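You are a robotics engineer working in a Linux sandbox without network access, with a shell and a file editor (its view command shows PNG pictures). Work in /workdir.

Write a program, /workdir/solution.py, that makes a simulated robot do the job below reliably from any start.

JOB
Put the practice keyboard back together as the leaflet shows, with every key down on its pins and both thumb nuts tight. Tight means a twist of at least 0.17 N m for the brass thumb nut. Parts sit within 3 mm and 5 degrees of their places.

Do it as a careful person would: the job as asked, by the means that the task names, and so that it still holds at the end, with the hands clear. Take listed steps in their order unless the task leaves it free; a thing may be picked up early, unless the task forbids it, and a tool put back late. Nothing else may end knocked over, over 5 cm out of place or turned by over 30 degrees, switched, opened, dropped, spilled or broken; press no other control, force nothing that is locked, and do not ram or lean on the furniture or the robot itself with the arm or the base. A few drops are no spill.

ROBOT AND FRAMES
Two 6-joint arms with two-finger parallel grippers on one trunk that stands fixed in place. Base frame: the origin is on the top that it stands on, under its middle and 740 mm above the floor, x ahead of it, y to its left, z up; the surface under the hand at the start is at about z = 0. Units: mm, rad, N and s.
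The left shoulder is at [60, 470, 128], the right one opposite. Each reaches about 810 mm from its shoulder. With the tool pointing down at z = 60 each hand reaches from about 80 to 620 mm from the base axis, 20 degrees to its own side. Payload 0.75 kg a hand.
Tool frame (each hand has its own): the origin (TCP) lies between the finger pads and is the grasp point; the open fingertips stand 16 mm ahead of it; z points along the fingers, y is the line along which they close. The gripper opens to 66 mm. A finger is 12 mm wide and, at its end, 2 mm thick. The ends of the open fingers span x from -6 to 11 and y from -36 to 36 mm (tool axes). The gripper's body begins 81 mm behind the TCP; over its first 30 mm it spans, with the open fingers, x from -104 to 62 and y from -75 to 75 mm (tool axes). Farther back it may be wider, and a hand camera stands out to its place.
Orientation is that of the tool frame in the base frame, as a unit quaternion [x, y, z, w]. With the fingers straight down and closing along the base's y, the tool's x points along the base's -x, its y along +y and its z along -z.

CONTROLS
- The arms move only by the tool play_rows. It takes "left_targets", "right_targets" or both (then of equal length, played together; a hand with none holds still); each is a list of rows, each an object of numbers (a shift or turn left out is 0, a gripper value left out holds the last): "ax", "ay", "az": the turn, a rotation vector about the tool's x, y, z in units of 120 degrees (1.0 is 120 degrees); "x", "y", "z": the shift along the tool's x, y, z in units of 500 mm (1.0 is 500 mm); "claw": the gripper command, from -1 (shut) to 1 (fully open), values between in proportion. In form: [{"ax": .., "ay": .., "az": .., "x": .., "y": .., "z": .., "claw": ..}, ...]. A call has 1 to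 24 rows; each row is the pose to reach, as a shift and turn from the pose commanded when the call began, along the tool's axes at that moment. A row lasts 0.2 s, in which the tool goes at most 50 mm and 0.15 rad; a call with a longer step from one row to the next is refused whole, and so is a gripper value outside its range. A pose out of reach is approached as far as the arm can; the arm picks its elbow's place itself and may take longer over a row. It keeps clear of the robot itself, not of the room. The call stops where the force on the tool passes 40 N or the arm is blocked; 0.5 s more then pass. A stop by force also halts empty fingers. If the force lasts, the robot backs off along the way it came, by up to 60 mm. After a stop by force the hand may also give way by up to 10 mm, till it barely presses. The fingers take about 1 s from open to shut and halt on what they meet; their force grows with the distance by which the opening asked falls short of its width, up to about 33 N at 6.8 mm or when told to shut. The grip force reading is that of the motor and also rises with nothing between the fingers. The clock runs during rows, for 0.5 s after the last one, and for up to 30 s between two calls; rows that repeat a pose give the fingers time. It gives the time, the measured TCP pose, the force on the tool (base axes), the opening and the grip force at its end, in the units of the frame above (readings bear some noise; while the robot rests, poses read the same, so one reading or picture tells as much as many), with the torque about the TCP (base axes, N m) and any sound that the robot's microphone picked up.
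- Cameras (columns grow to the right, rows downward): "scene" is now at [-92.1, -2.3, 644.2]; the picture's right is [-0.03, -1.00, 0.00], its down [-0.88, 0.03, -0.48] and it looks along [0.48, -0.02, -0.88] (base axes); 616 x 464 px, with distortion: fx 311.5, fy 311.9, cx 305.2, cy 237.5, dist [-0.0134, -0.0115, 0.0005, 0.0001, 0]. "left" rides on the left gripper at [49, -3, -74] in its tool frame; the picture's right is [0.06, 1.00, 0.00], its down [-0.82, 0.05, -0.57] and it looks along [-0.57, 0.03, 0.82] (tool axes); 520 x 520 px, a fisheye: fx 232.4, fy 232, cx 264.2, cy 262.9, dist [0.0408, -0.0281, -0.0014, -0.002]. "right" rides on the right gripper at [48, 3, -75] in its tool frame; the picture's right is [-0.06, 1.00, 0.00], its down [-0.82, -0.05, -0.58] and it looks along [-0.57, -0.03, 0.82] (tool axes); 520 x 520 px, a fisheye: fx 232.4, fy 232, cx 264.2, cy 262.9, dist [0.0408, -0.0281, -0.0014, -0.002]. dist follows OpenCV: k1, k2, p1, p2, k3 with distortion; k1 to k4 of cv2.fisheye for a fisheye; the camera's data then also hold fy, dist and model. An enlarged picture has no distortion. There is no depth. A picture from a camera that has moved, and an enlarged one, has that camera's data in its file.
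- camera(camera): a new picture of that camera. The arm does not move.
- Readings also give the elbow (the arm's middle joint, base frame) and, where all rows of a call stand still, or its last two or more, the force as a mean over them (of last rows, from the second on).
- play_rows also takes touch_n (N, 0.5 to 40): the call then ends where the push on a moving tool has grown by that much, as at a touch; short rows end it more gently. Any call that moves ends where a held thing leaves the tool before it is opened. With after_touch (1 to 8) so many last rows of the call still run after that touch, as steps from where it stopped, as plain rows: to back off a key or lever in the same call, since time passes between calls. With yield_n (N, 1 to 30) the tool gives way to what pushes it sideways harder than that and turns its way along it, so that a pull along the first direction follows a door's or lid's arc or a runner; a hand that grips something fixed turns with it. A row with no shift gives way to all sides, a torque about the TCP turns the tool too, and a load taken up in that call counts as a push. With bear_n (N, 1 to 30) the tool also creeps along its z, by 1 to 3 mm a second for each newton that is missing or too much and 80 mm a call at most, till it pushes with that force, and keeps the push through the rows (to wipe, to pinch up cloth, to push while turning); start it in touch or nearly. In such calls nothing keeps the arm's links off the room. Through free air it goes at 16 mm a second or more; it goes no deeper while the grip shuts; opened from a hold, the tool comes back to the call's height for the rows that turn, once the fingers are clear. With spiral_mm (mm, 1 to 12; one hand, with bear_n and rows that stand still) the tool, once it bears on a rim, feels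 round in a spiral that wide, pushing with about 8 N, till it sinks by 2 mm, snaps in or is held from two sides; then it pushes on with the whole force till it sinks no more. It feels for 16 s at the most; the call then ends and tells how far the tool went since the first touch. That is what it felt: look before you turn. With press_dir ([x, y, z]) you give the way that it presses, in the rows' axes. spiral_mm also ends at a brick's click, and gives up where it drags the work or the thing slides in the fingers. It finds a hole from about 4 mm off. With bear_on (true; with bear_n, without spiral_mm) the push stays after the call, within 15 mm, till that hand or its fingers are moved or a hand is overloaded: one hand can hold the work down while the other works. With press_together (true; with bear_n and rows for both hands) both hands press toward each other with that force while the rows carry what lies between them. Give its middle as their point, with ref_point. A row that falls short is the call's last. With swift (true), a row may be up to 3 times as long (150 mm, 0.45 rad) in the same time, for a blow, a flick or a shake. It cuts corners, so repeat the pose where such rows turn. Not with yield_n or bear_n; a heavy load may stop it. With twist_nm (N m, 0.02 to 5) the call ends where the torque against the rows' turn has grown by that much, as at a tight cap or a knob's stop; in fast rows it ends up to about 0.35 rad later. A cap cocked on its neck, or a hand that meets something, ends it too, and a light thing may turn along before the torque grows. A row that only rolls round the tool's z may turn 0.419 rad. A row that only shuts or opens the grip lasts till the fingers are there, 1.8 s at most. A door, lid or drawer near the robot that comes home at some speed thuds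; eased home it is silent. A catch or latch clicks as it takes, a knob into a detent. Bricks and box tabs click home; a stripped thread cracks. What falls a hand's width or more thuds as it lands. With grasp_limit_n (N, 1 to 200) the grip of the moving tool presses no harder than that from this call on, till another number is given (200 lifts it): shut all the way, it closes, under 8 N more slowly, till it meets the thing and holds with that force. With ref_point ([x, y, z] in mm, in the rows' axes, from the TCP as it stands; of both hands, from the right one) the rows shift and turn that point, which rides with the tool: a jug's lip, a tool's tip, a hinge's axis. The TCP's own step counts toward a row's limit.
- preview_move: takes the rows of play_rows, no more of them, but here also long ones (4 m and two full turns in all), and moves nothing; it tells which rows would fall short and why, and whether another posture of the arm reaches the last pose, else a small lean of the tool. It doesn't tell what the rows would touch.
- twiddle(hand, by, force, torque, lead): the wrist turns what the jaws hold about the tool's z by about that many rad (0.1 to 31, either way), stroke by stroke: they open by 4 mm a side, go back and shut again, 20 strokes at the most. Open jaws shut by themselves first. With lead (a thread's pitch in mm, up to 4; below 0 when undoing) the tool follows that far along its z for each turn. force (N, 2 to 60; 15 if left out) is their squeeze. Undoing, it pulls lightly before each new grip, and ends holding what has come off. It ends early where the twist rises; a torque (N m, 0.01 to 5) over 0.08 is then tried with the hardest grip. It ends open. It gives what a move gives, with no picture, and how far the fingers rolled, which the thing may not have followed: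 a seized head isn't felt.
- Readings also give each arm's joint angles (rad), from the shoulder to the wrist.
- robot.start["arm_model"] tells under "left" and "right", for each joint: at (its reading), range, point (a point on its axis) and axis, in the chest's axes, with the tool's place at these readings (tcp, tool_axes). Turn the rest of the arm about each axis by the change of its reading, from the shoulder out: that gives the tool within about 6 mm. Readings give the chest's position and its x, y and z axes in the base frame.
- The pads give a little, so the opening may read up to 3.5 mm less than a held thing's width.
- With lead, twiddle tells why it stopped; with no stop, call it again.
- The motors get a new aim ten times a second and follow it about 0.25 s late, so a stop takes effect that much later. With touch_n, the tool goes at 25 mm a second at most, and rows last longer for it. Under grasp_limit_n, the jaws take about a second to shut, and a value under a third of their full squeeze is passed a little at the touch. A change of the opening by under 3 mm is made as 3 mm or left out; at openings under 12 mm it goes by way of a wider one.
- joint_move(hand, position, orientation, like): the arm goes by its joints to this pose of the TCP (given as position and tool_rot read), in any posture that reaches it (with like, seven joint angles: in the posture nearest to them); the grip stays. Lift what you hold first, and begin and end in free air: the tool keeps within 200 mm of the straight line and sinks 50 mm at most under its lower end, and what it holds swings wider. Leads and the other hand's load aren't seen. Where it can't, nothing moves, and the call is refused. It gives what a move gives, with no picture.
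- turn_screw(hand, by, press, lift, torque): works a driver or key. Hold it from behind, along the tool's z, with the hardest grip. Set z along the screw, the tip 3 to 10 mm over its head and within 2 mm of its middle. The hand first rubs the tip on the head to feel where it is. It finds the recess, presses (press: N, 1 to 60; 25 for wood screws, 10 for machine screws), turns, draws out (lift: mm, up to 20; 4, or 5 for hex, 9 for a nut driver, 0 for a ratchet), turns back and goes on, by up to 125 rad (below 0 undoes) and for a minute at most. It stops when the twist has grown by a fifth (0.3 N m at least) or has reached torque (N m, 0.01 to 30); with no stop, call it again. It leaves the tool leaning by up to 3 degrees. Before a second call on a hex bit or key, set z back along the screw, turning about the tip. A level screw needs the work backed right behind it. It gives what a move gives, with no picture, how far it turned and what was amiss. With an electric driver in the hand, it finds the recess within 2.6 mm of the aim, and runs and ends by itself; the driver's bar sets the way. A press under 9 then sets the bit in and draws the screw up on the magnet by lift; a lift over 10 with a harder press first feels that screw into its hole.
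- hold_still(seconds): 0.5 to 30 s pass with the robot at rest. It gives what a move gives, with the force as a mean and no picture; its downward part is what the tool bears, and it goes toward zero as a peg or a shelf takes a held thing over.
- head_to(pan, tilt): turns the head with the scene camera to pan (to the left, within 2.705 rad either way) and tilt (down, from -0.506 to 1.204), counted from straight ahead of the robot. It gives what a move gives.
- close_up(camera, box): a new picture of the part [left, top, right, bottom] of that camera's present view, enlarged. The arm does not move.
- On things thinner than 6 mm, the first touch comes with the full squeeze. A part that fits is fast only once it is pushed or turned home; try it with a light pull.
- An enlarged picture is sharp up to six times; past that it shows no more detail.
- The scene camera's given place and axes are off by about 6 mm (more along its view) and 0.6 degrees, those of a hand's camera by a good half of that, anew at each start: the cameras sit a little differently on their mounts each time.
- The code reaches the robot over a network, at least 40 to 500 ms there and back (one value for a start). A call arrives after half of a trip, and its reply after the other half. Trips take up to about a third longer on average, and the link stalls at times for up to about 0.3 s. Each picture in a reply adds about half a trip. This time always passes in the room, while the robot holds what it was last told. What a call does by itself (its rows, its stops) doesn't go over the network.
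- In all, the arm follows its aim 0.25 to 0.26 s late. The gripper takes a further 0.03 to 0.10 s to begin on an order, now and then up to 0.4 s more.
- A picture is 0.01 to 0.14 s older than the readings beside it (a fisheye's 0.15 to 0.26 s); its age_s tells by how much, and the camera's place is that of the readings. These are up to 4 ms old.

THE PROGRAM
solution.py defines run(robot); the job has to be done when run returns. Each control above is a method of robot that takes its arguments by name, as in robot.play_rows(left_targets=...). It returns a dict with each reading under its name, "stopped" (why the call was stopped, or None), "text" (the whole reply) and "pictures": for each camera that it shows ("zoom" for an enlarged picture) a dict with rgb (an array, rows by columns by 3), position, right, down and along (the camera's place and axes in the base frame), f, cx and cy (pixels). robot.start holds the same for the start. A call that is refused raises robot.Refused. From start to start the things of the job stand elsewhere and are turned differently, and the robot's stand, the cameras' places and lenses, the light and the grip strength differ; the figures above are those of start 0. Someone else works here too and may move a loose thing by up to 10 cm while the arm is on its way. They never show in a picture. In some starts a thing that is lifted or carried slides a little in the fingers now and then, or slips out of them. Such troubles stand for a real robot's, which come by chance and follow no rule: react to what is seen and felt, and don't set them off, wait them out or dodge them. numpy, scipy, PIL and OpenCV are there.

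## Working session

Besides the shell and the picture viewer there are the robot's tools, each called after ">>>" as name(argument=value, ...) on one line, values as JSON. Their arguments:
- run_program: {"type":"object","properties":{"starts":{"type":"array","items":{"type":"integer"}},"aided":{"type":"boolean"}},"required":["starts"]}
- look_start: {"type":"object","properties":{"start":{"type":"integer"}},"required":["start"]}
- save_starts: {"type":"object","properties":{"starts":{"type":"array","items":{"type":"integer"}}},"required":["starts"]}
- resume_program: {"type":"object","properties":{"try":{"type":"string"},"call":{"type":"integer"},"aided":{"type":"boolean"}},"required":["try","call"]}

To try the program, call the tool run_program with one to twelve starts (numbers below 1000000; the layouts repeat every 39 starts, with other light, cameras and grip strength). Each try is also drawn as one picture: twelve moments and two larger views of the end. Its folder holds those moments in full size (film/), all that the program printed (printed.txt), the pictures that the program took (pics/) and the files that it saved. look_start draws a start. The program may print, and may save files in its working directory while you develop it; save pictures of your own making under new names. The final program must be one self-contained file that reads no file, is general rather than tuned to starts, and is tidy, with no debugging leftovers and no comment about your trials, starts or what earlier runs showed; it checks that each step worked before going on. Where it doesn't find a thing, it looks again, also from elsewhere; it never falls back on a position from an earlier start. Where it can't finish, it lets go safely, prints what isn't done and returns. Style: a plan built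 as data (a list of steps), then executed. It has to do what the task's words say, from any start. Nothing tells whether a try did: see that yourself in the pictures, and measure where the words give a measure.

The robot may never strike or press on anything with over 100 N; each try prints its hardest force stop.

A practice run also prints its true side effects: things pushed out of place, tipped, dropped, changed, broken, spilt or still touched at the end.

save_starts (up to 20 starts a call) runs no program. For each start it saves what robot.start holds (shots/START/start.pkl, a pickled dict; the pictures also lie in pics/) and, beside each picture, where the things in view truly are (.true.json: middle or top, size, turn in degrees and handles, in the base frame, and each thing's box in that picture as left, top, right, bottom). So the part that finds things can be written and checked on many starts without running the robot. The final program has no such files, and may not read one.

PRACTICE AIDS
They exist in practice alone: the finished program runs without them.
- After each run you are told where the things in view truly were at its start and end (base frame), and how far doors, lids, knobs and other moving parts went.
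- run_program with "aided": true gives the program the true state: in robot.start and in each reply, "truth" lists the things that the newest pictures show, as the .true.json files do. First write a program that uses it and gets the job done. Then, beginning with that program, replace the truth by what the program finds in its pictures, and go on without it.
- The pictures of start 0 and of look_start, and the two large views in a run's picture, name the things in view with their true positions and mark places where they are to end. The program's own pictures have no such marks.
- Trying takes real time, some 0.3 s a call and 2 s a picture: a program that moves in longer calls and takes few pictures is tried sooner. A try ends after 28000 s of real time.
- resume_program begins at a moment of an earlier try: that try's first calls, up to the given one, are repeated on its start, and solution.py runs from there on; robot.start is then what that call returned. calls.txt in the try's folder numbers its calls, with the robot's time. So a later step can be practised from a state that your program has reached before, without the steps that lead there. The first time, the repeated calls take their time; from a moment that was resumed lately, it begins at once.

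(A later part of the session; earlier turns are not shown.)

```bash
cd /workdir; cat src/f_find.py src/g_arm.py
```

```text
# ------------------------------------------------------------ finding parts

WORK_AREA = ((-20, 660), (-620, 620))
TONES = np.array([[1 / 3, 1, 0], [1 / 3, -1, 1], [1 / 3, 0, -1]])
UPRIGHT, OVERTURNED = [np.eye(3)], [turn(X, 180)]
ON_ITS_SIDE = [turn(X, 90), turn(X, -90)]
SURE = 0.55


def mosaic(pictures, f=900.0):
    """One view from several enlarged pictures of a camera at rest."""
    tiles = [View(picture) for picture in pictures]
    span = np.vstack([(np.array([0 * t.size, t.size]) - 0.5 - t.c) / t.f for t in tiles])
    c, size = -span.min(0) * f, (np.ptp(span, axis=0) * f).astype(int)
    rgb = np.zeros((size[1], size[0], 3), np.uint8)
    for t in tiles:
        cv2.warpAffine(t.rgb, np.c_[np.diag(f / t.f), c - t.c * f / t.f], tuple(size), rgb, cv2.INTER_LINEAR,
                       cv2.BORDER_TRANSPARENT)
    return View(dict(pictures[0], rgb=rgb, f=f, cx=c[0], cy=c[1]))


def likeness(tones, wanted, slack=1.0):
    """From 0 to 1: how well brightness and hue, as TONES gives them, match."""
    miss = np.square(tones - wanted)
    hue = 0.07 + 0.1 * np.hypot(wanted[..., 1], wanted[..., 2])
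    return np.exp(-0.5 * (miss[..., 0] / 0.09 + (miss[..., 1] + miss[..., 2]) / hue ** 2) / slack ** 2)


def paint_tones(names, light=1.0):
    return (np.log(np.array([PAINT[name] for name in names]) * np.reshape(light, (-1, 1)) + 14) @ TONES).astype(np.float32)


def ground_under(points, world):
    """Height of the highest body, or of the table, at each point's place."""
    eye = np.r_[points[:, :2].mean(0), 1e6]
    rays = unit(points * [1, 1, 0] - eye)
    depth = np.min([np.full(len(points), np.inf)] + [shape.hit(apply(inv(T), eye), rays @ T[:3, :3])[0] for shape, T in world], 0)
    return np.where(np.isfinite(depth), eye[2] + depth * rays[:, 2], 0)


def resting(kind, T, supports):
    """The pose in which a part comes to rest when it is let down from T onto these bodies."""
    for _ in range(2):
        points, weight = apply(T, kind.skin), apply(T, kind.shape.middle * [0, 0, 1])
        arms = np.c_[np.ones(len(points)), points[:, :2] - weight[:2]]
        need = ground_under(points, supports) - points[:, 2]
        low = need > need.max() - 40
        lift, along_x, along_y = linprog([1, 0, 0], -arms[low], -need[low], bounds=[(None, None), (-0.3, 0.3), (-0.3, 0.3)]).x
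        T = nudged(T, np.array([0, 0, lift, along_y, -along_x, 0]), weight)
    return T


class Finder:
    """Searches one view for parts, among what the known world doesn't explain."""

    def __init__(self, view, world):
        self.view, self.world, self.eye = view, list(world), view.T[:3, 3]
        self.mat = [body for body in world if body[0] is MAT]
        self.cell = max(1, int(view.f[0] / 400))
        self.pixels = np.stack(np.meshgrid(*(np.arange(0, n, self.cell) for n in view.size)), -1)
        self.tones = (view.log[::self.cell, ::self.cell] @ TONES).astype(np.float32)
        self.depth, self.expected = np.zeros(self.pixels.shape[:2]), np.zeros_like(self.tones)
        body = self._expect(np.s_[:, :])
        self.plain = np.zeros(body.shape, np.float32)
        if self.mat:
            width = int(45 * view.f[0] / self.cell / self.eye[2]) * 2 + 1
            around = cv2.medianBlur(np.ascontiguousarray(view.rgb[::self.cell, ::self.cell]), min(width, 151))
            self.plain = likeness(self.tones, (np.log(around + 14.0) @ TONES).astype(np.float32), 0.8)
        on_mat = np.isin(body, [i for i, (shape, _) in enumerate(world) if shape is MAT])
        if on_mat.sum() > 500:
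            self.tones -= np.median(self.tones[on_mat], 0) - paint_tones(['mat'])
        else:
            middle = np.all(np.abs(view.on_level(self.pixels, 0)[..., :2] - [310, 0]) < [200, 400], -1)
            self.tones -= np.median(self.tones[middle], 0) - paint_tones(['mat', 'mat', 'table']).mean(0)
        self.taken = (body >= 0) & ~on_mat
        self._explain()

    def _expect(self, window):
        size = self.depth[window].shape
        rays = np.array_split(self.view.rays(self.pixels[window].reshape(-1, 2)), size[0] * size[1] // 20000 + 1)
        depth, body, _, colour = map(np.concatenate, zip(*(trace(self.world + self.view.grippers, self.eye, part) for part in rays)))
        self.depth[window], self.expected[window] = depth.reshape(size), (colour @ TONES).reshape(*size, 3)
        return body.reshape(size)

    def _explain(self):
        taken = cv2.dilate(self.taken.astype(np.uint8), np.ones((3, 3))) > 0
        self.familiar = np.maximum(likeness(self.tones, self.expected, 2.0), taken)
        self.explained = np.maximum(self.plain, np.where(taken, 0.3 + 0.7 * likeness(self.tones, self.expected, 2.0),
                                                         likeness(self.tones, self.expected, 0.8)))

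    def learn(self, shape, T):
        """Adds a body to what is known."""
        self.world.append((shape, T))
        cells = np.maximum(self.view.project(apply(T, shape.corners)) // self.cell, 0).astype(int)
        window = np.s_[max(cells[:, 1].min() - 4, 0):cells[:, 1].max() + 5, max(cells[:, 0].min() - 4, 0):cells[:, 0].max() + 5]
        if self.depth[window].size:
            self.taken[window] |= self._expect(window) == len(self.world) - 1
            self._explain()

    def _cells(self, points):
        pixels = self.view.project(points)
        cells = np.clip(np.rint(pixels / self.cell).astype(int), 0, np.array(self.depth.shape[::-1]) - 1)
        return (cells[..., 1], cells[..., 0]), self.view.shows(pixels)

    def _evidence(self, points, normals, paints):
        """For patches of some guesses: their likeness, how much they speak for a new part, and whether they are in view."""
        cells, shown = self._cells(points)
        sight = self.eye - points
        distance = np.linalg.norm(sight, axis=-1)
        shown &= (np.sum(sight * normals, -1) > 0.2 * distance) & (self.depth[cells] > distance - 8)
        up = normals[..., 2] > 0.7
        wanted = np.where(up[..., None], paint_tones(paints), paint_tones(paints, SIDE_SHADE))
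        like, old = likeness(self.tones[cells], wanted, np.where(up & (paints != 'brass'), 1.15, 1.9)), self.explained[cells]
        return like, (0.1 + 0.9 * like) * (1 - old) - old * (1 - like), shown

    def guesses(self, kind, rest, count):
        """The likeliest poses for a part of this kind that lies on one of its faces."""
        points, normals, paints = kind.patches
        outward = RANDOM.permutation(np.flatnonzero(normals @ rest[2] > -0.7))[:300]
        points = (points - kind.shape.middle) @ rest.T
        height = kind.shape.middle @ rest[2] - (kind.shape.corners @ rest[2]).min()
        pitch = 8 if kind is KEY_FRAME else 3
        spots = np.stack(np.meshgrid(*(np.arange(lo, hi, pitch) for lo, hi in WORK_AREA), 0.0), -1).reshape(-1, 3)
        spots[:, 2] = ground_under(spots, self.mat) + height
        odd = np.max([likeness(self.tones, tone, 1.9) for light in (1, SIDE_SHADE) for tone in paint_tones(kind.paints, light)], 0)
        odd = cv2.morphologyEx((odd * (1 - self.explained) > 0.35).astype(np.uint8), cv2.MORPH_OPEN, np.ones((2, 2)))
        cells, shown = self._cells(spots)
        spots = spots[shown & (cv2.dilate(odd, np.ones((11, 11)))[cells] > 0)].astype(np.float32)
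        turns = np.array([turn(Z, a) for a in np.arange(0, 360, kind.turn_step)], np.float32)
        spot, which = (a.ravel() for a in np.indices((len(spots), len(turns))))
        for used, kept in ((12, 60000), (40, 6000), (300, 6000)):
            chosen = outward[:used]
            offsets, facing = (np.einsum('tij,nj->tni', turns, a) for a in (points[chosen], normals[chosen] @ rest.T))
            merit = np.zeros(len(spot))
            for part in np.array_split(np.arange(len(spot)), len(spot) * used // 200000 + 1):
                _, news, shown = self._evidence(spots[spot[part], None] + offsets[which[part]], facing[which[part]], paints[chosen])
                merit[part] = np.sum(news * shown, 1) / (shown.sum(1) + 0.1 * len(chosen))
            best = np.argsort(-merit)[:kept]
            spot, which, merit = spot[best], which[best], merit[best]
        found = []
        while len(spot) and len(found) < count and merit[0] > 0.03:
            R = turns[which[0]].astype(float) @ rest
            found.append(pose(spots[spot[0]] - R @ kind.shape.middle, R))
            close = np.linalg.norm(spots[spot] - spots[spot[0]], axis=1) < 14
            close &= turns[which, :, 0] @ turns[which[0], :, 0] > (-2 if kind.round and abs(rest[2, 2]) > 0.5 else 0.9)
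            spot, which, merit = spot[~close], which[~close], merit[~close]
        return found

    def judge(self, kind, T):
        """Fits a guess to the edges; gives the pose and a merit that counts edges, colours and surroundings."""
        middle, doubt = apply(T, kind.shape.middle), spread((6, 6, 5), (0.6, 0.6, 3))
        if kind is not KEY_FRAME:
            T = resting(kind, T, self.mat)
            rise = apply(T, kind.shape.middle)[2] - middle[2]
            T = resting(kind, shifted(T, (self.eye - middle) * [1, 1, 0] * rise / (self.eye - middle)[2]), self.mat)
            middle, doubt = apply(T, kind.shape.middle), spread((3, 3, 2), (2, 2, 12 if kind.round else 2.5))
        result = fit([self.view], [(kind.shape, T)], self.world, doubt, middle, searches=2, limit=400)
        T = result.motion @ T
        points, normals, paints = kind.patches
        like, news, shown = self._evidence(apply(T, points), normals @ T[:3, :3].T, paints)
        if result.count < 12 or shown.sum() < 0.12 * len(shown) or not self._dot_agrees(kind, T):
            return T, 0.0
        self.debug = (result.score, result.count, like[shown].mean(), news[shown].mean(), self._stands_out(kind, T))  # dbg
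        return T, result.score * np.sqrt(like[shown].mean() * self._stands_out(kind, T)) * np.clip(news[shown].mean() / 0.1, 0, 1)

    def _stands_out(self, kind, T):
        """How much of the picture just around a part shows the table, the mat or known bodies."""
        if not self.mat:
            return 1.0
        outline = np.zeros(self.depth.shape, np.uint8)
        cv2.fillConvexPoly(outline, cv2.convexHull(np.rint(self.view.project(apply(T, kind.skin)) / self.cell).astype(np.int32)), 1)
        ring = cv2.dilate(outline, np.ones((13, 13))) > cv2.dilate(outline, np.ones((5, 5)))
        return self.familiar[ring].mean() if ring.any() else 0.0

    def _dot_agrees(self, kind, T):
        dots = [solid for solid in kind.shape.solids if solid.top in DOTS]
        if not dots or unit(self.eye - T[:3, 3]) @ T[:3, 2] < 0.3:
            return True
        ring = dots[0].corners.mean((0, 1, 2)) + [r * turn(Z, a)[0] for r in (3, 5, 6.5) for a in range(0, 360, 20)]
        hue = unit(self.tones[self._cells(apply(T, ring))[0]].mean(0)[1:] - paint_tones(['ivory'])[0, 1:])
        agreement = unit(paint_tones(DOTS)[:, 1:] - paint_tones(['ivory'])[0, 1:]) @ hue
        return agreement[DOTS.index(dots[0].top)] > agreement.max() - 0.03

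    def find(self, kind, rests, tries):
        """The likeliest pose of one more part of this kind, and its merit."""
        best = None, 0.0
        for rest in rests:
            for guess in self.guesses(kind, rest, tries):
                best = max(best, self.judge(kind, guess), key=lambda found: found[1])
                if best[1] > SURE:
                    return best
        return best


# ----------------------------------------------------------------- the arms

ERROR_SPREAD = np.r_[[0.04] * 6, 8, 8, spread(3.5, 0.4)]
# For each joint: how far it trails its command and how much that scatters, in rad, and its stiffness in N mm per rad.
FRICTION = np.array([5.8, 12.5, 8.8, 2.2, 2.5, 5.0]) / 1000
SCATTER = np.array([1.5, 2.2, 4.0, 2.0, 4.0, 2.8]) / 1000
STIFFNESS = np.array([150, 150, 90, 30, 30, 10]) * 1000.0


class Trouble(Exception):
    """Something went otherwise than planned; the step may be tried again."""


class Arm:
    """One arm: its readings, their calibrated errors, and moves that allow for the friction in its joints.

    q are the joint angles as read and aim those last commanded.  lag holds, for each joint, its offset from its
    command and its friction, as learned from the last moves.  Poses are true ones, in the bench's world.
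    """

    def __init__(self, robot, side):
        self.robot, self.side, self.chain = robot, side, Chain(robot.start, side)
        self._read(robot.start)
        self.mount = inv(self.chain.pose(self.q)) @ View(robot.start['pictures'][side]).T
        self.errors, self.sightings = np.zeros(len(ERROR_SPREAD)), []
        self.lag = np.c_[np.zeros(6), FRICTION]
        self.lag_doubt = np.array([np.diag([0.004, 0.2 * f]) ** 2 for f in FRICTION])
        self.aim = self._command(self.q)

    def _read(self, reply):
        self.q, self.gap = self.chain.angles(reply), reply[self.side + '_finger_gap']
        self.reply = reply

    def _sag(self, q):
        """How far the joints hang below their command."""
        points = self.chain.forward(q)[1]
        return np.array([0, np.hypot(*(points[3] - points[1])[:2]) / 24000, np.hypot(*(points[3] - points[2])[:2]) / 30000, 0, 0, 0])

    def pose(self, q=None, errors=None):
        errors = self.errors if errors is None else errors
        return shifted(self.chain.pose((self.q if q is None else q) + errors[:6]), np.r_[errors[6:8], 0])

    def eye(self, q=None, errors=None):
        """The pose of the hand's camera."""
        errors = self.errors if errors is None else errors
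        return self.pose(q, errors) @ nudged(self.mount, errors[8:], self.mount[:3, 3])

    def solve(self, T):
        """The readings at which the tool has this pose, or None beyond reach."""
        q = self.chain.solve(shifted(T, -np.r_[self.errors[6:8], 0]))
        return None if q is None else (q - self.errors[:6] + np.pi) % (2 * np.pi) - np.pi

    def room(self, T):
        return self.chain.room(self.solve(T))

    def learn(self, eye, pivot):
        """Improves the errors of the joints, the base and the camera's mount with the camera's true pose just now."""
        self.sightings.append((self.q, eye, pivot))

        def misses(x):
            steps = [step_between(self.eye(q, x * ERROR_SPREAD), T, point) for q, T, point in self.sightings]
            return np.r_[(steps / spread(0.3, 0.12)).ravel(), x]

        result = least_squares(misses, self.errors / ERROR_SPREAD, loss='soft_l1', f_scale=2.0)
        self.errors = result.x * ERROR_SPREAD
        log('learn', self.side, 'rms %.2f' % np.sqrt(np.mean(result.fun ** 2)), self.errors[:6] * 1000, self.errors[6:11], np.degrees(self.errors[11:]))  # dbg

    def call(self, control, **arguments):
        """Runs a control of the robot after which the command is known only from the readings."""
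        self._read(control(**arguments))
        self.aim = self._command(self.q)
        return self.reply

    def _command(self, q):
        return q - self._sag(q) - self.lag[:, 0]

    def play(self, aims, **options):
        """Plays these joint commands, with as many rows between them as their distance needs."""
        path = [self.aim]
        for aim in aims:
            start, count = path[-1], 0
            while True:
                count += 1
                steps = np.linspace(start, aim, count + 1)
                poses = [self.chain.pose(q) for q in steps]
                if all(np.all(np.array(apart(a, b)) < (40, 8)) for a, b in zip(poses, poses[1:])):
                    break
                count += count // 3
            path += list(steps[1:])
        for done in range(1, len(path), 24):
            origin, rows = inv(self.chain.pose(self.aim)), []
            for aim in path[done:done + 24]:
                D = origin @ self.chain.pose(aim)
                values = np.r_[D[:3, 3] / 500, turn_vector(D[:3, :3]) / np.radians(120)]
                rows.append(dict(zip(('x', 'y', 'z', 'ax', 'ay', 'az'), values.tolist())))
            if self.call(self.robot.play_rows, **{self.side + '_targets': rows}, **options)['stopped']:
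                log('STOP', self.side, self.reply['stopped'], self.reply['text'][:300])  # dbg
                raise Trouble(f"the {self.side} arm was stopped: {self.reply['stopped']}")
            self.aim = aim

    def follow(self, path):
        """Goes roughly through these joint angles."""
        self.play([self._command(q) for q in (*path, path[-1])])
        self.lag_doubt += np.diag([0.003, 0.0005]) ** 2

    def reach(self, T):
        q = self.solve(T)
        if self.chain.room(q) < 0:
            raise Trouble(f'a pose is out of the reach of the {self.side} arm')
        return q

    def glide(self, T, press=None):
        """Goes to T in a straight line; each joint that has to move first takes up its friction.

        Where the tool may be in touch, press is the force in N with which it is to bear down.
        """
        start = self.pose()
        shares = np.linspace(0, 1, int(apart(start, T)[0] / 6) + 3)
        path = [self.q] + [self.reach(blend(start, T, share)) for share in (*shares[1:], 1)]
        way = np.sign(path[-1] - self.q) * (np.abs(path[-1] - self.q) > SCATTER / 2)
        lead = way * self.lag[:, 1] - (press or 0) * self.chain.jacobian(self.q)[1][2] / STIFFNESS
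        self.play([self._command(q) + lead for q in path])
        if press is None:
            self._note_lag(way, np.clip(self.q - path[-1], -3 * SCATTER, 3 * SCATTER))
        log('  glide', self.side, press, step_between(T, self.pose()) * [1, 1, 1, 57.3, 57.3, 57.3], ((self.q - path[-1]) * 1000).round(), 'F', self.reply[self.side + '_ft_force'])  # dbg

    def _note_lag(self, way, miss):
        """A Kalman update of each joint's offset and friction, from how far it missed its goal when going this way."""
        effect = np.c_[np.abs(way), -way]
        shared = np.einsum('jab,jb->ja', self.lag_doubt, effect)
        gain = shared / (np.sum(shared * effect, 1) + SCATTER ** 2)[:, None]
        self.lag += gain * miss[:, None]
        self.lag_doubt += np.diag([0.0005, 0.0001]) ** 2 - gain[:, :, None] * shared[:, None, :]

    def grip(self, gap):
        """Opens the fingers to this gap, or shuts them with all their force."""
        claw = float(np.clip(2 * gap / OPEN - 1, -1, 1))
        self._read(self.robot.play_rows(**{self.side + '_targets': [{'claw': claw}] * 3}))
        log('  grip', self.side, round(gap, 1), self.gap, self.reply[self.side + '_grasp_force'], self.reply['stopped'])  # dbg
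```

```bash
cd /workdir; cat src/h_bench.py src/i_route.py
```

```text
# ---------------------------------------------------------------- the bench

TRAVEL_HEIGHT = 120.0
MAT_AT, LEAFLET_AT = pose((-65, 0, 0)), pose((128, 0, 0))


class Part:
    """A part and what is known of it: it lies somewhere, is in a hand, or sits in the frame.

    at is its pose in the world, in its holder's tool frame or, once it has a place, in the key frame.
    """

    def __init__(self, bench, kind):
        self.bench, self.kind = bench, kind
        self.at = self.holder = self.place = None
        self.width, self.wrong_spots = 0.0, []

    def _base(self):
        return self.holder.pose() if self.holder else self.bench.frame if self.place else np.eye(4)

    @property
    def T(self):
        return self._base() @ self.at

    @property
    def body(self):
        return self.kind.shape, self.T

    @property
    def middle(self):
        return apply(self.T, self.kind.shape.middle)

    def put(self, T, holder=None, place=None):
        self.holder, self.place = holder, place
        self.at = None if T is None else inv(self._base()) @ T

    def move(self, motion):
        self.put(motion @ self.T, self.holder, self.place)


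class Bench:
    """The robot's picture of the table, with the ways to look at it and to move about over it."""

    def __init__(self, robot):
        self.robot = robot
        self.arms = [Arm(robot, side) for side in ('left', 'right')]
        self.parts = [Part(self, place.kind) for place in PLACES]
        self.frame, self.scene_error = None, np.eye(4)
        self.fixtures = [(STAND, np.eye(4))]

    def other(self, arm):
        return self.arms[arm is self.arms[0]]

    def held_by(self, arm):
        return next((part for part in self.parts if part.holder is arm), None)

    def keyboard(self, without=None):
        """The frame and the parts that sit in it."""
        if self.frame is None:
            return []
        return [(FRAME, self.frame)] + [part.body for part in self.parts if part.place and part is not without]

    def surroundings(self, without=None):
        return self.fixtures + [part.body for part in self.parts if part.at is not None and not part.place and part is not without]

    def world(self, without=None):
        return self.keyboard(without) + self.surroundings(without)

    def grippers(self, *arms):
        return [body for arm in arms or self.arms for body in gripper(arm.pose(), arm.gap)]

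    # ---- pictures

    def look(self, arm):
        view = View(self.robot.camera(camera=arm.side)['pictures'][arm.side])
        view.T, view.grippers = arm.eye(), self.grippers()
        return view

    def overview(self):
        """The work area as the head camera sees it, enlarged, with the hands out of the way."""
        for arm in self.arms:
            self.park(arm)
        self.robot.head_to(pan=0, tilt=0.98)
        whole = View(self.robot.camera(camera='scene')['pictures']['scene'])
        outline = whole.project([(x, y, 0) for x in WORK_AREA[0] for y in (*WORK_AREA[1], 0)])
        low, high = np.maximum(outline.min(0), 0), np.minimum(outline.max(0), whole.size)
        size = (high - low) / [3, 2]
        boxes = [np.r_[np.maximum(low + size * cell - 8, 0), np.minimum(low + size * np.add(cell, 1) + 8, whole.size)]
                 for cell in np.ndindex(3, 2)]
        view = mosaic([self.robot.close_up(camera='scene', box=box.tolist())['pictures']['zoom'] for box in boxes])
        view.T, view.grippers = self.scene_error @ view.T, self.grippers()
        return view

    def sight_frame(self, view, doubt=spread(1.5, 0.4), without=None):
        """Measures the frame's pose anew from a picture."""
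        frame, *seated = self.keyboard(without)
        pivot = apply(self.frame, FRAME.middle)
        rest = self.surroundings() + ([without.body] if without and without.place else [])
        rough = best_fit([view], [frame] + seated, rest, doubt, pivot, 0.5, 4)
        if rough.score < 0.3:
            log('sight_frame failed %.2f' % rough.score)  # dbg
            keep('frame', view, self.world())  # dbg
            raise Trouble('the frame is not where it was')
        self.frame = rough.motion @ self.frame
        frame, *rest = self.world()
        fine = fit([view], [frame], rest, spread(0.7, 0.3), pivot, searches=0, reaches=(3, 2, 2))
        self.frame = fine.motion @ self.frame
        log('  frame %.2f %.2f' % (rough.score, fine.score), fine.count, step_between(np.eye(4), fine.motion @ rough.motion, pivot) * [1, 1, 1, 57.3, 57.3, 57.3])  # dbg

    def sight(self, views, part, doubt, tries=3):
        """Measures a part's pose anew from pictures; gives the share of its edges that were found."""
        result = best_fit(views, [part.body], self.world(part), doubt, part.middle, 0.55, tries)
        log('  sight', part.kind.name, '%.2f' % result.score, result.count, step_between(np.eye(4), result.motion, part.middle) * [1, 1, 1, 57.3, 57.3, 57.3])  # dbg
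        if result.score > 0.3:
            part.move(result.motion)
        keep('sight', views[-1], [part.body] + self.world(part))  # dbg
        return result.score

    # ---- moving about

    def skin(self, arm):
        """Points all over a hand and what it holds, in its tool frame."""
        part = self.held_by(arm)
        return np.vstack([gripper_skin(arm.gap)] + ([apply(part.at, part.kind.skin)] if part else []))

    def _raised(self, arm, q, height):
        """Joint angles like q, with the hand and its load at least this high, drawn in as far as that needs."""
        T = arm.pose(q)
        T = shifted(T, max(0, height - apply(T, self.skin(arm))[:, 2].min()) * Z)
        inward = unit((arm.chain.shoulder - T[:3, 3]) * [1, 1, 0])
        for drawn in range(0, 200, 10):
            raised = arm.solve(shifted(T, drawn * inward))
            if raised is not None and raised[2] > min(q[2], arm.chain.crook + 0.35):
                raised[[3, 5]] += 2 * np.pi * np.rint((q - raised)[[3, 5]] / (2 * np.pi))
                return np.clip(raised, *(arm.chain.range + [0.05, -0.05]).T)
        return q

    def _margin(self, arm, path, skin, bodies):
        """The least clearance along a path, beyond what is wanted there; less is wanted close to its ends."""
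        poses = [arm.pose(q) for a, b in zip(path, path[1:]) for q in np.linspace(a, b, int(np.abs(b - a).max() / 0.07) + 4)]
        found = np.array([clearance(apply(T, skin), bodies) for T in poses])
        ends = [found[end] - 2 + 0.15 * np.array([np.sum(apart(T, poses[end])) for T in poses]) for end in (0, -1)]
        return np.min(found - np.minimum(np.minimum(*ends), 18))

    def travel(self, arm, T):
        """Takes a hand to about this pose by a way that keeps it and its load clear of everything."""
        goal = arm.reach(T)
        skin, bodies = self.skin(arm), self.world(self.held_by(arm)) + self.grippers(self.other(arm))
        paths = [[]] if np.all(np.array(apart(arm.pose(), T)) < (90, 40)) and np.abs(goal - arm.q).max() < 1 else []
        aside = arm.solve(pose((260, 330 * arm.chain.sign, 260), DOWN))
        for height in TRAVEL_HEIGHT + np.array([0, 50, 110]):
            out, back = self._raised(arm, arm.q, height), self._raised(arm, goal, height)
            paths += [[out, back], [out, np.r_[aside[:5], out[5]], np.r_[aside[:5], back[5]], back]]
        best = -np.inf, None
        for via in paths:
            best = max(best, (self._margin(arm, [arm.q, *via, goal], skin, bodies), via), key=first)
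            if best[0] >= 0:
                break
        log('  travel', arm.side, T[:3, 3].round(), 'via', len(best[1]), 'margin %.1f' % best[0], 'q', goal)  # dbg
        arm.follow([*best[1], goal])

    def park(self, arm):
        T = pose((280, 470 * arm.chain.sign, 280), DOWN)
        if apart(arm.pose(), T)[0] > 40:
            self.travel(arm, T)


# -------------------------------------------------------- grasps and routes

LEANS = (0, 15, -15, 30, -30)
SPARE_GAP, RELEASE_GAP, CLOTH_HEIGHT, HAND_OVER_COST = 18.0, 6.0, 60.0, 7.0

# The tool's pose in the part's frame, the part's width between the fingers, and how little the grasp is liked.
Grasp = namedtuple('Grasp', 'tool width cost')
# An arm takes the part with a grasp: from the other hand, which then holds it at the meeting pose, or from where it
# lies, with the tool tilted sideways by some degrees if something stands close beside it.
Leg = namedtuple('Leg', 'arm grasp meeting tilt', defaults=(None, 0))


@cache
def grasps_of(kind):
    """Grasps across a part from each of its long faces, with the camera to either end and the tool leaning or not."""
    found = []
    skin = kind.shape.skin(1.5)
    tip = TIP * [not kind.round, 1, 1]
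    for face in UPRIGHT + OVERTURNED + ([] if kind.round else ON_ITS_SIDE):
        for (rank, station), depth in product(enumerate(kind.stations), kind.depths):
            section = skin[np.abs(skin[:, 0] - station) < 6] @ face.T
            top, depth = section[:, 2].max(), min(depth, np.ptp(section[:, 2]) - 1.5)
            across = section[section[:, 2] > top - depth, 1]
            for yaw, lean in product(range(0, 360, 30 if kind.round else 180), (0, 5, -5) if kind.round else LEANS):
                R = turn(Z, yaw) @ turn(Y, lean) @ DOWN
                point = np.array([station, (across.min() + across.max()) / 2, top - depth + 5.5 * abs(R[2, 0])])
                cost = 0.5 * rank + abs(lean) / 20 + 0.15 * (12 - depth)
                found.append(Grasp(pose(R=face.T) @ pose(point - R @ tip, R), np.ptp(across), cost))
    return sorted(found, key=lambda grasp: grasp.cost)


def strain(arm, poses):
    """How little an arm likes these poses for their nearness to its limits; infinite if it can't keep them."""
    total = 0.0
    for T in poses:
        q = arm.solve(T)
        if arm.chain.room(q) < 0.1 or q[2] - arm.chain.crook < 0.22:
            return np.inf
        total = max(total, 12 * (0.55 - q[2] + arm.chain.crook), 8 * (0.25 - arm.chain.room(q)))
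    return total


def backed(T, distance):
    return T @ pose(-distance * Z)


def taking_pose(part, leg):
    T = part.T @ leg.grasp.tool @ pose(TIP, turn(X, leg.tilt)) @ pose(-TIP)
    return shifted(T, 0.3 * leg.grasp.width * abs(np.radians(leg.tilt)) * Z)


def room_beside(points, bodies):
    """Clearance of these points, up to 5 mm, from all but the table and the mat."""
    return clearance(points[points[:, 2] > 5], [body for body in bodies if body[0] is not MAT], 5.0)


def pick(bench, arm, part, grasp):
    """The cost of picking a part up with this grasp, and the leg that does it."""
    best = np.inf, None
    for tilt in (0, 7, -7):
        leg = Leg(arm, grasp, tilt=tilt)
        T, cost = taking_pose(part, leg), grasp.cost + 0.3 * abs(tilt)
        if T[2, 2] < -0.75 and cost < best[0]:
            cost += strain(arm, [T, backed(T, 65), shifted(T, 45 * Z)]) + 0.3 * max(0, CLOTH_HEIGHT - apply(T, PALM_SKIN)[:, 2].min())
            if cost < best[0]:
                skin, bodies = apply(T, gripper_skin(grasp.width + SPARE_GAP / 2)), bench.world(part)
                if clearance(skin, bodies, 1.0) > 0.3:
                    best = min(best, (cost + 0.8 * (5 - room_beside(skin, bodies)), leg), key=first)
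    return best


def hover_height(place):
    """How far above its place a part is lined up: clear of what guides it, and of the keys."""
    return max(place.entry + 3, KEY_SEAT + KEY_HEIGHT + 4 - place.pose[2, 3])


def release_height(bench, part, tool, width):
    """How far above this pose the tool has to stay for its fingers to open."""
    skin, bodies = apply(tool, gripper_skin(width + RELEASE_GAP)), bench.keyboard(part)
    low, high = -0.4, 32.0
    while high - low > 0.6:
        height = 0.0 if low < 0 else (low + high) / 2
        low, high = (low, height) if clearance(skin + height * Z, bodies, 2.0) > 1.0 else (height, high)
    return high


def seating(bench, arm, part, grasp, place, drops):
    """The least cost of seating a part held so, and the pose in the frame that it then gets.

    drops remembers the release heights that were already worked out.
    """
    best = np.inf, None
    if len(part.kind.alike) == 1 and (grasp.tool[0, 3] > -15 or grasp.tool[0, 0] < 0):
        return best
    for seat in (place.pose @ alike for alike in part.kind.alike):
        tool = bench.frame @ seat @ grasp.tool
        if tool[2, 2] < -0.75 and abs(tool[2, 1]) < 0.2:
            cost = strain(arm, [tool, shifted(tool, (hover_height(place) + 10) * Z)])
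            if cost < best[0]:
                tag = tuple(np.rint(4 * tool + 0.123).ravel())
                if tag not in drops:
                    drops[tag] = release_height(bench, part, tool, grasp.width)
                best = min(best, (cost + 0.3 * drops[tag] if drops[tag] < place.entry - 2 else np.inf, seat), key=first)
    return best


def meeting_pose(bench, part, giver, held, taken):
    """A pose of the part in which both hands can hold it with these grasps, or None."""
    tools = {giver: held.tool, bench.other(giver): taken.tool}
    left, right = (tools[arm] for arm in bench.arms)
    up, across = -unit(left[:3, 2] + right[:3, 2]), apply(left, -200 * Z) - apply(right, -200 * Z)
    if np.linalg.norm(across) < 200 or left[:3, 2] @ right[:3, 2] < -0.3:
        return None
    skin = gripper_skin(taken.width + SPARE_GAP)
    for T in (taken.tool, backed(taken.tool, 30)):
        if min(shape.distance(apply(inv(B) @ T, skin)).min() for shape, B in gripper(held.tool, held.width + SPARE_GAP)) < 14:
            return None
    across = unit(across - up * (up @ across))
    level = pose(R=np.array([np.cross(across, up), across, up])) @ pose(-(left[:3, 3] + right[:3, 3]) / 2)
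    for (x, z), yaw in product(((200, 130), (160, 130), (240, 140), (180, 180)), (0, 25, -25, 50, -50)):
        T = pose((x, 0, z), turn(Z, yaw)) @ level
        if all(strain(arm, [T @ tool, backed(T @ tool, 65)]) < 1 for arm, tool in tools.items()):
            points = np.vstack([apply(T @ left, skin), apply(T @ right, skin), apply(T, part.kind.skin)])
            if clearance(points, bench.world(part)) > 22:
                return T
    return None


def holding(part):
    return Grasp(inv(part.at), part.width, 0.0)


def route(bench, part, place):
    """The cheapest legs, with up to two hand-overs, after which a hand can seat the part; with their cost."""
    grasps, drops = grasps_of(part.kind), {}

    def cheapest(options):
        return sorted((option for option in options if option[0] < np.inf), key=first)

    def handed(one, two):
        meeting = None if one.arm is two.arm else meeting_pose(bench, part, one.arm, one.grasp, two.grasp)
        return None if meeting is None else two._replace(meeting=meeting)

    if part.holder:
        starts = [(0.0, Leg(part.holder, holding(part)))]
    else:
        starts = cheapest(pick(bench, arm, part, grasp) for arm, grasp in product(bench.arms, grasps))
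    best = np.inf, []
    for cost, leg in starts:
        if cost < best[0]:
            best = min(best, (cost + seating(bench, leg.arm, part, leg.grasp, place, drops)[0], [leg]), key=first)
    if best[0] < HAND_OVER_COST + 4 or part.kind.round:
        return best
    ends = cheapest((grasp.cost + seating(bench, arm, part, grasp, place, drops)[0], Leg(arm, grasp))
                    for arm, grasp in product(bench.arms, grasps))
    for cost, start, end in cheapest((a + b + HAND_OVER_COST, start, end) for (a, start), (b, end) in product(starts, ends)):
        if cost >= best[0]:
            return best
        if leg := handed(start, end):
            return cost, [start, leg]
    for grasp, arm in product(grasps, bench.arms):
        between = Leg(arm, grasp)
        out = next(((cost, start, leg) for cost, start in starts[:40] if (leg := handed(start, between))), None)
        back = out and next(((cost, leg) for cost, end in ends[:40] if (leg := handed(between, end))), None)
        if back:
            return min(best, (out[0] + grasp.cost + back[0] + 2 * HAND_OVER_COST, [*out[1:], back[1]]), key=first)
    return best
```

```bash
cd /workdir; cat src/j_skills.py src/jk_seat.py src/k_plan.py dev/debug.py dev/x8.py
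```

```text
# ------------------------------------------------------------------- skills

IN_HAND = spread(1.5, 1.5)
# Views of the frame for calibrating an arm: bearing from the frame's middle, counted from the shoulder's; the tool's
# tilt and its roll joint in degrees; its distance in mm.
CALIBRATION_VIEWS = ((0, 40, 20, 230), (35, 35, -50, 190), (-35, 30, -120, 170), (0, 20, -60, 140), (-30, 45, 60, 170),
                     (20, 30, 130, 150), (0, 60, 0, 330), (45, 50, 70, 260), (-20, 40, -140, 130), (10, 35, 150, 200))


def survey(bench):
    """Finds the frame, the mat and the parts, and corrects the head camera's pose by the first two."""
    view = bench.overview()
    given = view.T
    T, merit = Finder(view, bench.fixtures).find(KEY_FRAME, UPRIGHT, 8)
    if merit < 0.15:
        raise Trouble('the frame was not found')
    frame = pose(T[:3, 3] * [1, 1, 0], turn(Z, heading(T[:3, 0])))
    view.T = frame @ inv(T) @ view.T
    mat, leaflet, pivot = frame @ MAT_AT, (LEAFLET, frame @ LEAFLET_AT), frame[:3, 3]
    result = best_fit([view], [(FRAME, frame)], [(MAT, mat), leaflet], spread(4, 0.5), pivot, 0.55, 4)
    if result.score < 0.35:
        raise Trouble('the frame was not made out clearly')
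    view.T = inv(result.motion) @ view.T
    mat = best_fit([view], [(MAT, mat)], [(FRAME, frame)], spread((5, 5, 0.1), (0.02, 0.02, 1)), pivot, 0.5, 4).motion @ mat
    view.T = inv(fit([view], [(FRAME, frame), (MAT, mat)], [leaflet], spread(3, 0.3), pivot).motion) @ view.T
    bench.frame, bench.scene_error = frame, view.T @ inv(given)
    bench.fixtures += [(MAT, mat), (TRAY, mat), leaflet]
    log('frame', frame[:3, 3], heading(frame[:3, 0]), merit, result.score)  # dbg
    search(bench, view, bench.parts)


def search(bench, view, parts):
    """Looks for these parts in a view: first for those that lie upright, then for any."""
    finder = Finder(view, bench.world())
    for rests, tries, least in ((UPRIGHT, 7, 0.5), (UPRIGHT + ON_ITS_SIDE + OVERTURNED, 16, 0.2)):
        for part in parts:
            if part.at is None:
                T, merit = finder.find(part.kind, rests, tries)
                if merit > least:
                    part.put(T)
                    finder.learn(*part.body)
                    log('found', part.kind.name, '%.2f' % merit, part.middle.round(), T[2, :3])  # dbg
    keep('search', view, bench.world())  # dbg


def calibrate(bench, side):
    """Shows an arm's camera the frame from all round, and learns from that where the arm truly is."""
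    arm = next(arm for arm in bench.arms if arm.side == side)
    middle = apply(bench.frame, FRAME.middle)
    bearing = heading(arm.chain.shoulder - middle)
    for swing, tilt, roll, distance in CALIBRATION_VIEWS:
        R = turn(Z, bearing + swing * arm.chain.sign) @ turn(Y, tilt) @ DOWN
        q = arm.solve(backed(pose(middle, R), distance))
        if q is None:
            continue
        T = arm.pose(np.r_[q[:5], np.radians(roll)])
        if strain(arm, [T]) == np.inf or clearance(apply(T, gripper_skin(OPEN + 30)) - 20 * Z, bench.world()) < 20:
            continue
        bench.travel(arm, T)
        view = bench.look(arm)
        doubt = spread(*((12, 2.5), (5, 1.2), (3, 0.7))[min(len(arm.sightings), 2)])
        known = [body for body in bench.world() if body[0].owner is not None]
        rough = best_fit([view], known, [], doubt, apply(view.T, 100 * Z), 0.35, 10)
        view.T = inv(rough.motion) @ view.T
        frame, *rest = bench.world()
        fine = best_fit([view], [frame], rest, spread(1.5, 0.5), middle, 0.5, 2)
        view.T = inv(fine.motion) @ view.T
        log('calib', side, (swing, tilt, roll, distance), '%.2f %.2f' % (rough.score, fine.score), fine.count, step_between(arm.eye(), view.T, middle) * [1, 1, 1, 57.3, 57.3, 57.3])  # dbg
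        keep('calib', view, bench.world())  # dbg
        if fine.score > 0.42:
            arm.learn(view.T, middle)
    if len(arm.sightings) < 4:
        raise Trouble(f'the {side} arm could not be calibrated')
    bench.park(arm)


def approach_gap(bench, part, leg):
    """The widest opening, up to the usual one, with which the fingers pass what lies beside the part."""
    T, bodies = taking_pose(part, leg), bench.world(part)
    gaps = leg.grasp.width + np.array([SPARE_GAP, 13, 9])
    return next((gap for gap in gaps if room_beside(apply(T, gripper_skin(gap)), bodies) > 3), leg.grasp.width + 6)


def take(bench, part, leg):
    """Looks closely at a part and grips it; gives up early if it isn't where the leg was planned for."""
    arm, giver, planned = leg.arm, part.holder, part.T
    bench.travel(arm, backed(taking_pose(part, leg), 65))
    arm.grip(leg.grasp.width + 35)
    view = bench.look(arm)
    if bench.sight([view], part, spread(4, 2), 4) < 0.4:
        if giver:
            raise Trouble(f'the {part.kind.name} is not seen in the other hand')
        part.put(None)
        search(bench, view, [part])
        return
    if not giver and np.any(np.array(apart(planned, part.T)) > (12, 8)):
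        return
    arm.grip(approach_gap(bench, part, leg))
    for distance in (35, 24):
        arm.glide(backed(taking_pose(part, leg), distance))
    if bench.sight([bench.look(arm)], part, spread(1.5, 1)) < 0.35:
        arm.glide(backed(arm.pose(), 45))
        return
    for distance in (16, 4):
        arm.glide(backed(taking_pose(part, leg), distance))
    arm.glide(taking_pose(part, leg), press=0)
    arm.grip(0)
    if not -4.5 < arm.gap - leg.grasp.width < 2:
        arm.grip(approach_gap(bench, part, leg))
        arm.glide(backed(arm.pose(), 45))
        raise Trouble(f'the fingers missed the {part.kind.name}')
    part.put(arm.pose() @ inv(leg.grasp.tool), arm)
    if giver:
        giver.grip(part.width + SPARE_GAP)
        giver.glide(backed(giver.pose(), 50))
        bench.park(giver)
    else:
        arm.glide(shifted(arm.pose(), 42 * Z))
    part.width = leg.grasp.width
    check_hold(bench, part, bench.look(arm))


def check_hold(bench, part, view):
    """Measures how a part lies in the hand."""
    if part.holder.gap < part.width - 4.5:
        part.put(None)
        raise Trouble(f'the {part.kind.name} slipped out of the hand')
    if bench.sight([view], part, IN_HAND) < 0.4 and bench.sight([view], part, spread(5, 6), 5) < 0.35:
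        raise Trouble(f'the {part.kind.name} is not made out in the hand')


def fetch(bench, place):
    """Gets a part for this place into a hand that can seat it."""
    for _ in range(8):
        held = [part for part in bench.parts if part.holder]
        loose = [part for part in bench.parts if part.kind is place.kind and not part.place]
        if not held and all(part.at is None for part in loose):
            search(bench, bench.overview(), loose)
        options = [(*route(bench, part, place), part) for part in held or loose if part.at is not None]
        cost, legs, part = min(options, key=first, default=(np.inf, [], None))
        log('route', place.name, '%.1f' % cost, [(leg.arm.side, apply(leg.grasp.tool, TIP).round(), leg.grasp.tool[:3, 2].round(1), leg.tilt) for leg in legs])  # dbg
        if cost == np.inf:
            raise Trouble(f'no {place.kind.name} was found that can be brought to its place')
        if not held:
            bench.park(bench.other(legs[0].arm))
            take(bench, part, legs[0])
        elif len(legs) > 1:
            bench.travel(part.holder, legs[1].meeting @ inv(part.at))
            take(bench, part, legs[1])
        else:
            return part
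    raise Trouble(f'the {place.kind.name} was not got hold of')


# ------------------------------------------------------------------ seating

# Sideways offsets in mm at which a part that stands on its pins is tried, from the middle outward.
FEELING = [0.45 * np.sqrt(k) * turn(Z, 137.5 * k)[0] for k in range(18)]


class Seating:
    """The way of a held part down to its seat; heights count from there."""

    def __init__(self, bench, part, place):
        self.bench, self.part, self.place, self.arm = bench, part, place, part.holder
        cost, self.seat = seating(bench, self.arm, part, holding(part), place, {})
        if cost == np.inf:
            raise Trouble(f"the {part.kind.name} can't be seated as it is held")

    def tool(self, height, aside=0):
        return shifted(self.bench.frame @ self.seat, height * Z + aside) @ inv(self.part.at)

    def misses(self):
        """How far the places where the part meets its guides are from their seats, in the frame's axes."""
        guides = apply(inv(self.seat) @ self.place.pose, self.place.guides)
        return apply(inv(self.bench.frame) @ self.part.T, guides) - apply(self.seat, guides)

    @property
    def height(self):
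        return self.misses()[:, 2].max()

    @property
    def aside(self):
        return np.linalg.norm(self.misses()[:, :2], axis=1).max()

    def look(self):
        view = self.bench.look(self.arm)
        self.bench.sight_frame(view)
        check_hold(self.bench, self.part, view)
        log(' seen', self.misses().ravel())  # dbg

    def go(self, height, aside=0, press=None):
        self.arm.glide(self.tool(height, aside), press)
        log(' at', '%.1f' % height, self.misses().ravel())  # dbg

    def line_up(self):
        """Comes down in ever shorter steps till the part is just over its guides."""
        entry, hover = self.place.entry, hover_height(self.place)
        self.bench.travel(self.arm, self.tool(hover + 18))
        self.look()
        self.go(hover + 10)
        self.go(hover + 4)
        self.look()
        for height in np.arange(hover - 2, entry + 7, -6):
            self.go(height)
        for attempt in range(4):
            if attempt:
                self.go(entry + 11)
                self.go(entry + 7)
            self.go(entry + 4)
            self.go(entry + 2, press=0)
            if self.aside < self.place.play * (1 + 0.25 * attempt) or self.height < entry - 2:
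                break

    def enter(self):
        """Gets the part onto its guides, feeling about with a light push if it comes to stand on them."""
        entry = self.place.entry
        self.go(entry - 4.5, press=0)
        for count, aside in enumerate(FEELING):
            if self.height < entry - 2.5 or count % 5 == 1:
                self.look()
            if self.height < entry - 2.5:
                return
            if np.ptp(self.misses()[:, 2]) > 4:
                break
            self.go(min(self.height, entry) - 1.5, aside, press=self.place.press)
        self.give_up("didn't find its guides")

    def sink(self, to):
        """Goes down along the guides, rocking the part where it sticks."""
        stuck = 0
        while self.height > to + 1.2:
            before = self.height
            self.go(max(before - 9, to), FEELING[stuck], press=self.place.press * min(stuck, 3) / 2)
            stuck += self.height > before - 1
            if stuck > 7:
                self.give_up('stuck on the way down')
        self.look()

    def give_up(self, why):
        self.go(hover_height(self.place) + 8, press=0)
        raise Trouble(f'the {self.part.kind.name} {why}')

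    def let_go(self):
        self.arm.grip(self.part.width + RELEASE_GAP)
        self.part.put(self.bench.frame @ self.seat, place=self.place)
        self.arm.glide(shifted(self.arm.pose(), 22 * Z))
        self.arm.grip(50)
        view = self.bench.look(self.arm)
        self.bench.sight_frame(view, without=self.part)
        score = self.bench.sight([view], self.part, spread((0.7, 0.7, 3), (0.7, 1.5, 0.7)))
        log(' SEATED', self.place.name, '%.2f' % score, self.misses().ravel())  # dbg


def fit_part(bench, place):
    part = fetch(bench, place)
    way = Seating(bench, part, place)
    way.line_up()
    way.enter()
    way.sink(release_height(bench, part, way.tool(0), part.width))
    way.let_go()


def screw_on(bench, place):
    part = fetch(bench, place)
    way, arm = Seating(bench, part, place), part.holder
    way.line_up()
    way.go(place.entry - 3, press=0)
    way.look()
    for aside in FEELING[:3]:  # dbg
        way.go(way.height - 1.5, aside, press=3)  # dbg
    way.look()  # dbg
    for k in range(2):  # dbg
        r = arm.call(bench.robot.twiddle, hand=arm.side, by=6.3, force=15, torque=0.25, lead=1.0)  # dbg
        log(r['text'][:700])  # dbg
        log(' at', way.misses())  # dbg
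        keep('tw', bench.look(arm), bench.world())  # dbg
    raise SystemExit  # dbg


# ----------------------------------------------------------------- the plan

Step = namedtuple('Step', 'what action arguments')

PLAN = ([Step('finding the frame and the parts', survey, ())]
        + [Step(f'calibrating the {side} arm', calibrate, (side,)) for side in ('left', 'right')]
        + [Step(f'seating the {place.name}', fit_part, (place,)) for place in PLACES[:-2]]
        + [Step(f'screwing on the {place.name}', screw_on, (place,)) for place in NUT_PLACES])


def run(robot):
    robot = Counted(robot)  # dbg
    bench = Bench(robot) if not RESUME else resumed(robot)  # dbg
    bench = Bench(robot)  # fin
    for step in PLAN:
        if skip(bench, step):  # dbg
            continue  # dbg
        for _ in range(3):
            log('==', step.what, 't', bench.arms[0].reply['t'], bench.arms[1].reply['t'])  # dbg
            try:
                step.action(bench, *step.arguments)
                break
            except Trouble as trouble:
                print(f'{step.what}: {trouble}')
                log('TROUBLE', trouble)  # dbg
        else:
            return
    for arm in bench.arms:
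        bench.park(arm)


import pickle, time, os
np.set_printoptions(precision=2, suppress=True, linewidth=220)
_LOG = open('log.txt', 'w'); _T0 = time.time(); _N = [0]
def log(*a):
    print('%4.0f' % (time.time() - _T0), *a, file=_LOG); _LOG.flush()
def keep(name, view, world):
    _N[0] += 1
    shapes = {id(v): k for k, v in globals().items() if isinstance(v, Shape)}
    shapes.update({id(v): f'WHITE_KEYS[{i}]' for i, v in enumerate(WHITE_KEYS)}); shapes.update({id(v): f'FINGERS[{i}]' for i, v in FINGERS.items()})
    d = {k: v for k, v in view.__dict__.items() if k not in ('log', 'rgb', 'grippers')}
    d['png'] = cv2.imencode('.png', view.rgb)[1]
    pickle.dump((d, [(shapes[id(s)], T) for s, T in world], [(shapes[id(s)], T) for s, T in view.grippers]), open('k%03d_%s.pkl' % (_N[0], name), 'wb'))
    log('    [k%03d]' % _N[0])

RESUME = None
ONLY = None
class Counted:
    def __init__(self, robot): self._r, self.n = robot, 0
    def __getattr__(self, name):
        f = getattr(self._r, name)
        if not callable(f) or name == 'Refused': return f
        def g(**k):
            self.n += 1
            return f(**k)
        return g
def _named():
    d = {k: v for k, v in globals().items() if isinstance(v, (Shape, Kind))}
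    for n in ('WHITE_KEYS', 'KEYS', 'PLACES'): d.update({f'{n}[{i}]': v for i, v in enumerate(globals()[n])})
    return d
_AT = [0]
def skip(bench, step):
    i = [s is step for s in PLAN].index(True)
    if i < _AT[0] or (ONLY and i not in ONLY): return True
    names = {id(v): k for k, v in _named().items()}; names[id(bench.robot)] = 'robot'
    names.update({id(c): c.__name__ for c in (Bench, Arm, Part, Chain)})
    class P(pickle.Pickler):
        def persistent_id(self, o): return names.get(id(o))
    for a in bench.arms: a.reply = {k: v for k, v in a.reply.items() if k.startswith(('left', 'right')) or k in ('t', 'stopped', 'text')}
    with open('state_%02d_call%d.pkl' % (i, bench.robot.n), 'wb') as f: P(f).dump(bench)
def load_state(path, robot):
    class U(pickle.Unpickler):
        def persistent_load(self, k): return robot if k == 'robot' else eval(k)
    return U(open(path, 'rb')).load()
def resumed(robot):
    import glob
    f = glob.glob('/workdir/runs/%s/state_%02d_call*.pkl' % RESUME)[0]
    _AT[0], robot.n = RESUME[1], int(f.split('call')[-1][:-4])
    return load_state(f, robot)
RESUME=('020_start35',3)
def run(robot):
    robot=Counted(robot);bench=resumed(robot)
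    for place in (RAIL_PLACE,NUT_PLACES[0]):
        part=fetch(bench,place);arm=part.holder;bench.park(bench.other(arm));home=arm.pose()
        s=arm.chain.sign
        for R,p in ((turn(Z,-60*s)@turn(Y,-45)@DOWN,(200,0,350)),(turn(Z,-90*s)@turn(Y,-90)@DOWN,(150,0,380)),(turn(Z,-100*s)@turn(Y,-100)@DOWN,(100,0,380))):
            q=arm.solve(pose(p,R))
            if arm.chain.room(q)<0: log('no',p);continue
            for roll in (0,1.57):
                q[5]=roll;bench.travel(arm,arm.pose(q))
                whole=View(robot.camera(camera='scene')['pictures']['scene']);whole.T=bench.scene_error@whole.T
                c=whole.project(part.middle);h=60 if part.kind.round else 130
                v=View(robot.close_up(camera='scene',box=np.clip(np.r_[c-h,c+h],0,[616,464]*2).tolist())['pictures']['zoom']);v.T=bench.scene_error@v.T
                keep('x',v,[part.body])
        bench.travel(arm,home);arm.glide(shifted(home,-41*Z),press=0);arm.grip(40);part.put(part.T);arm.glide(home)
```

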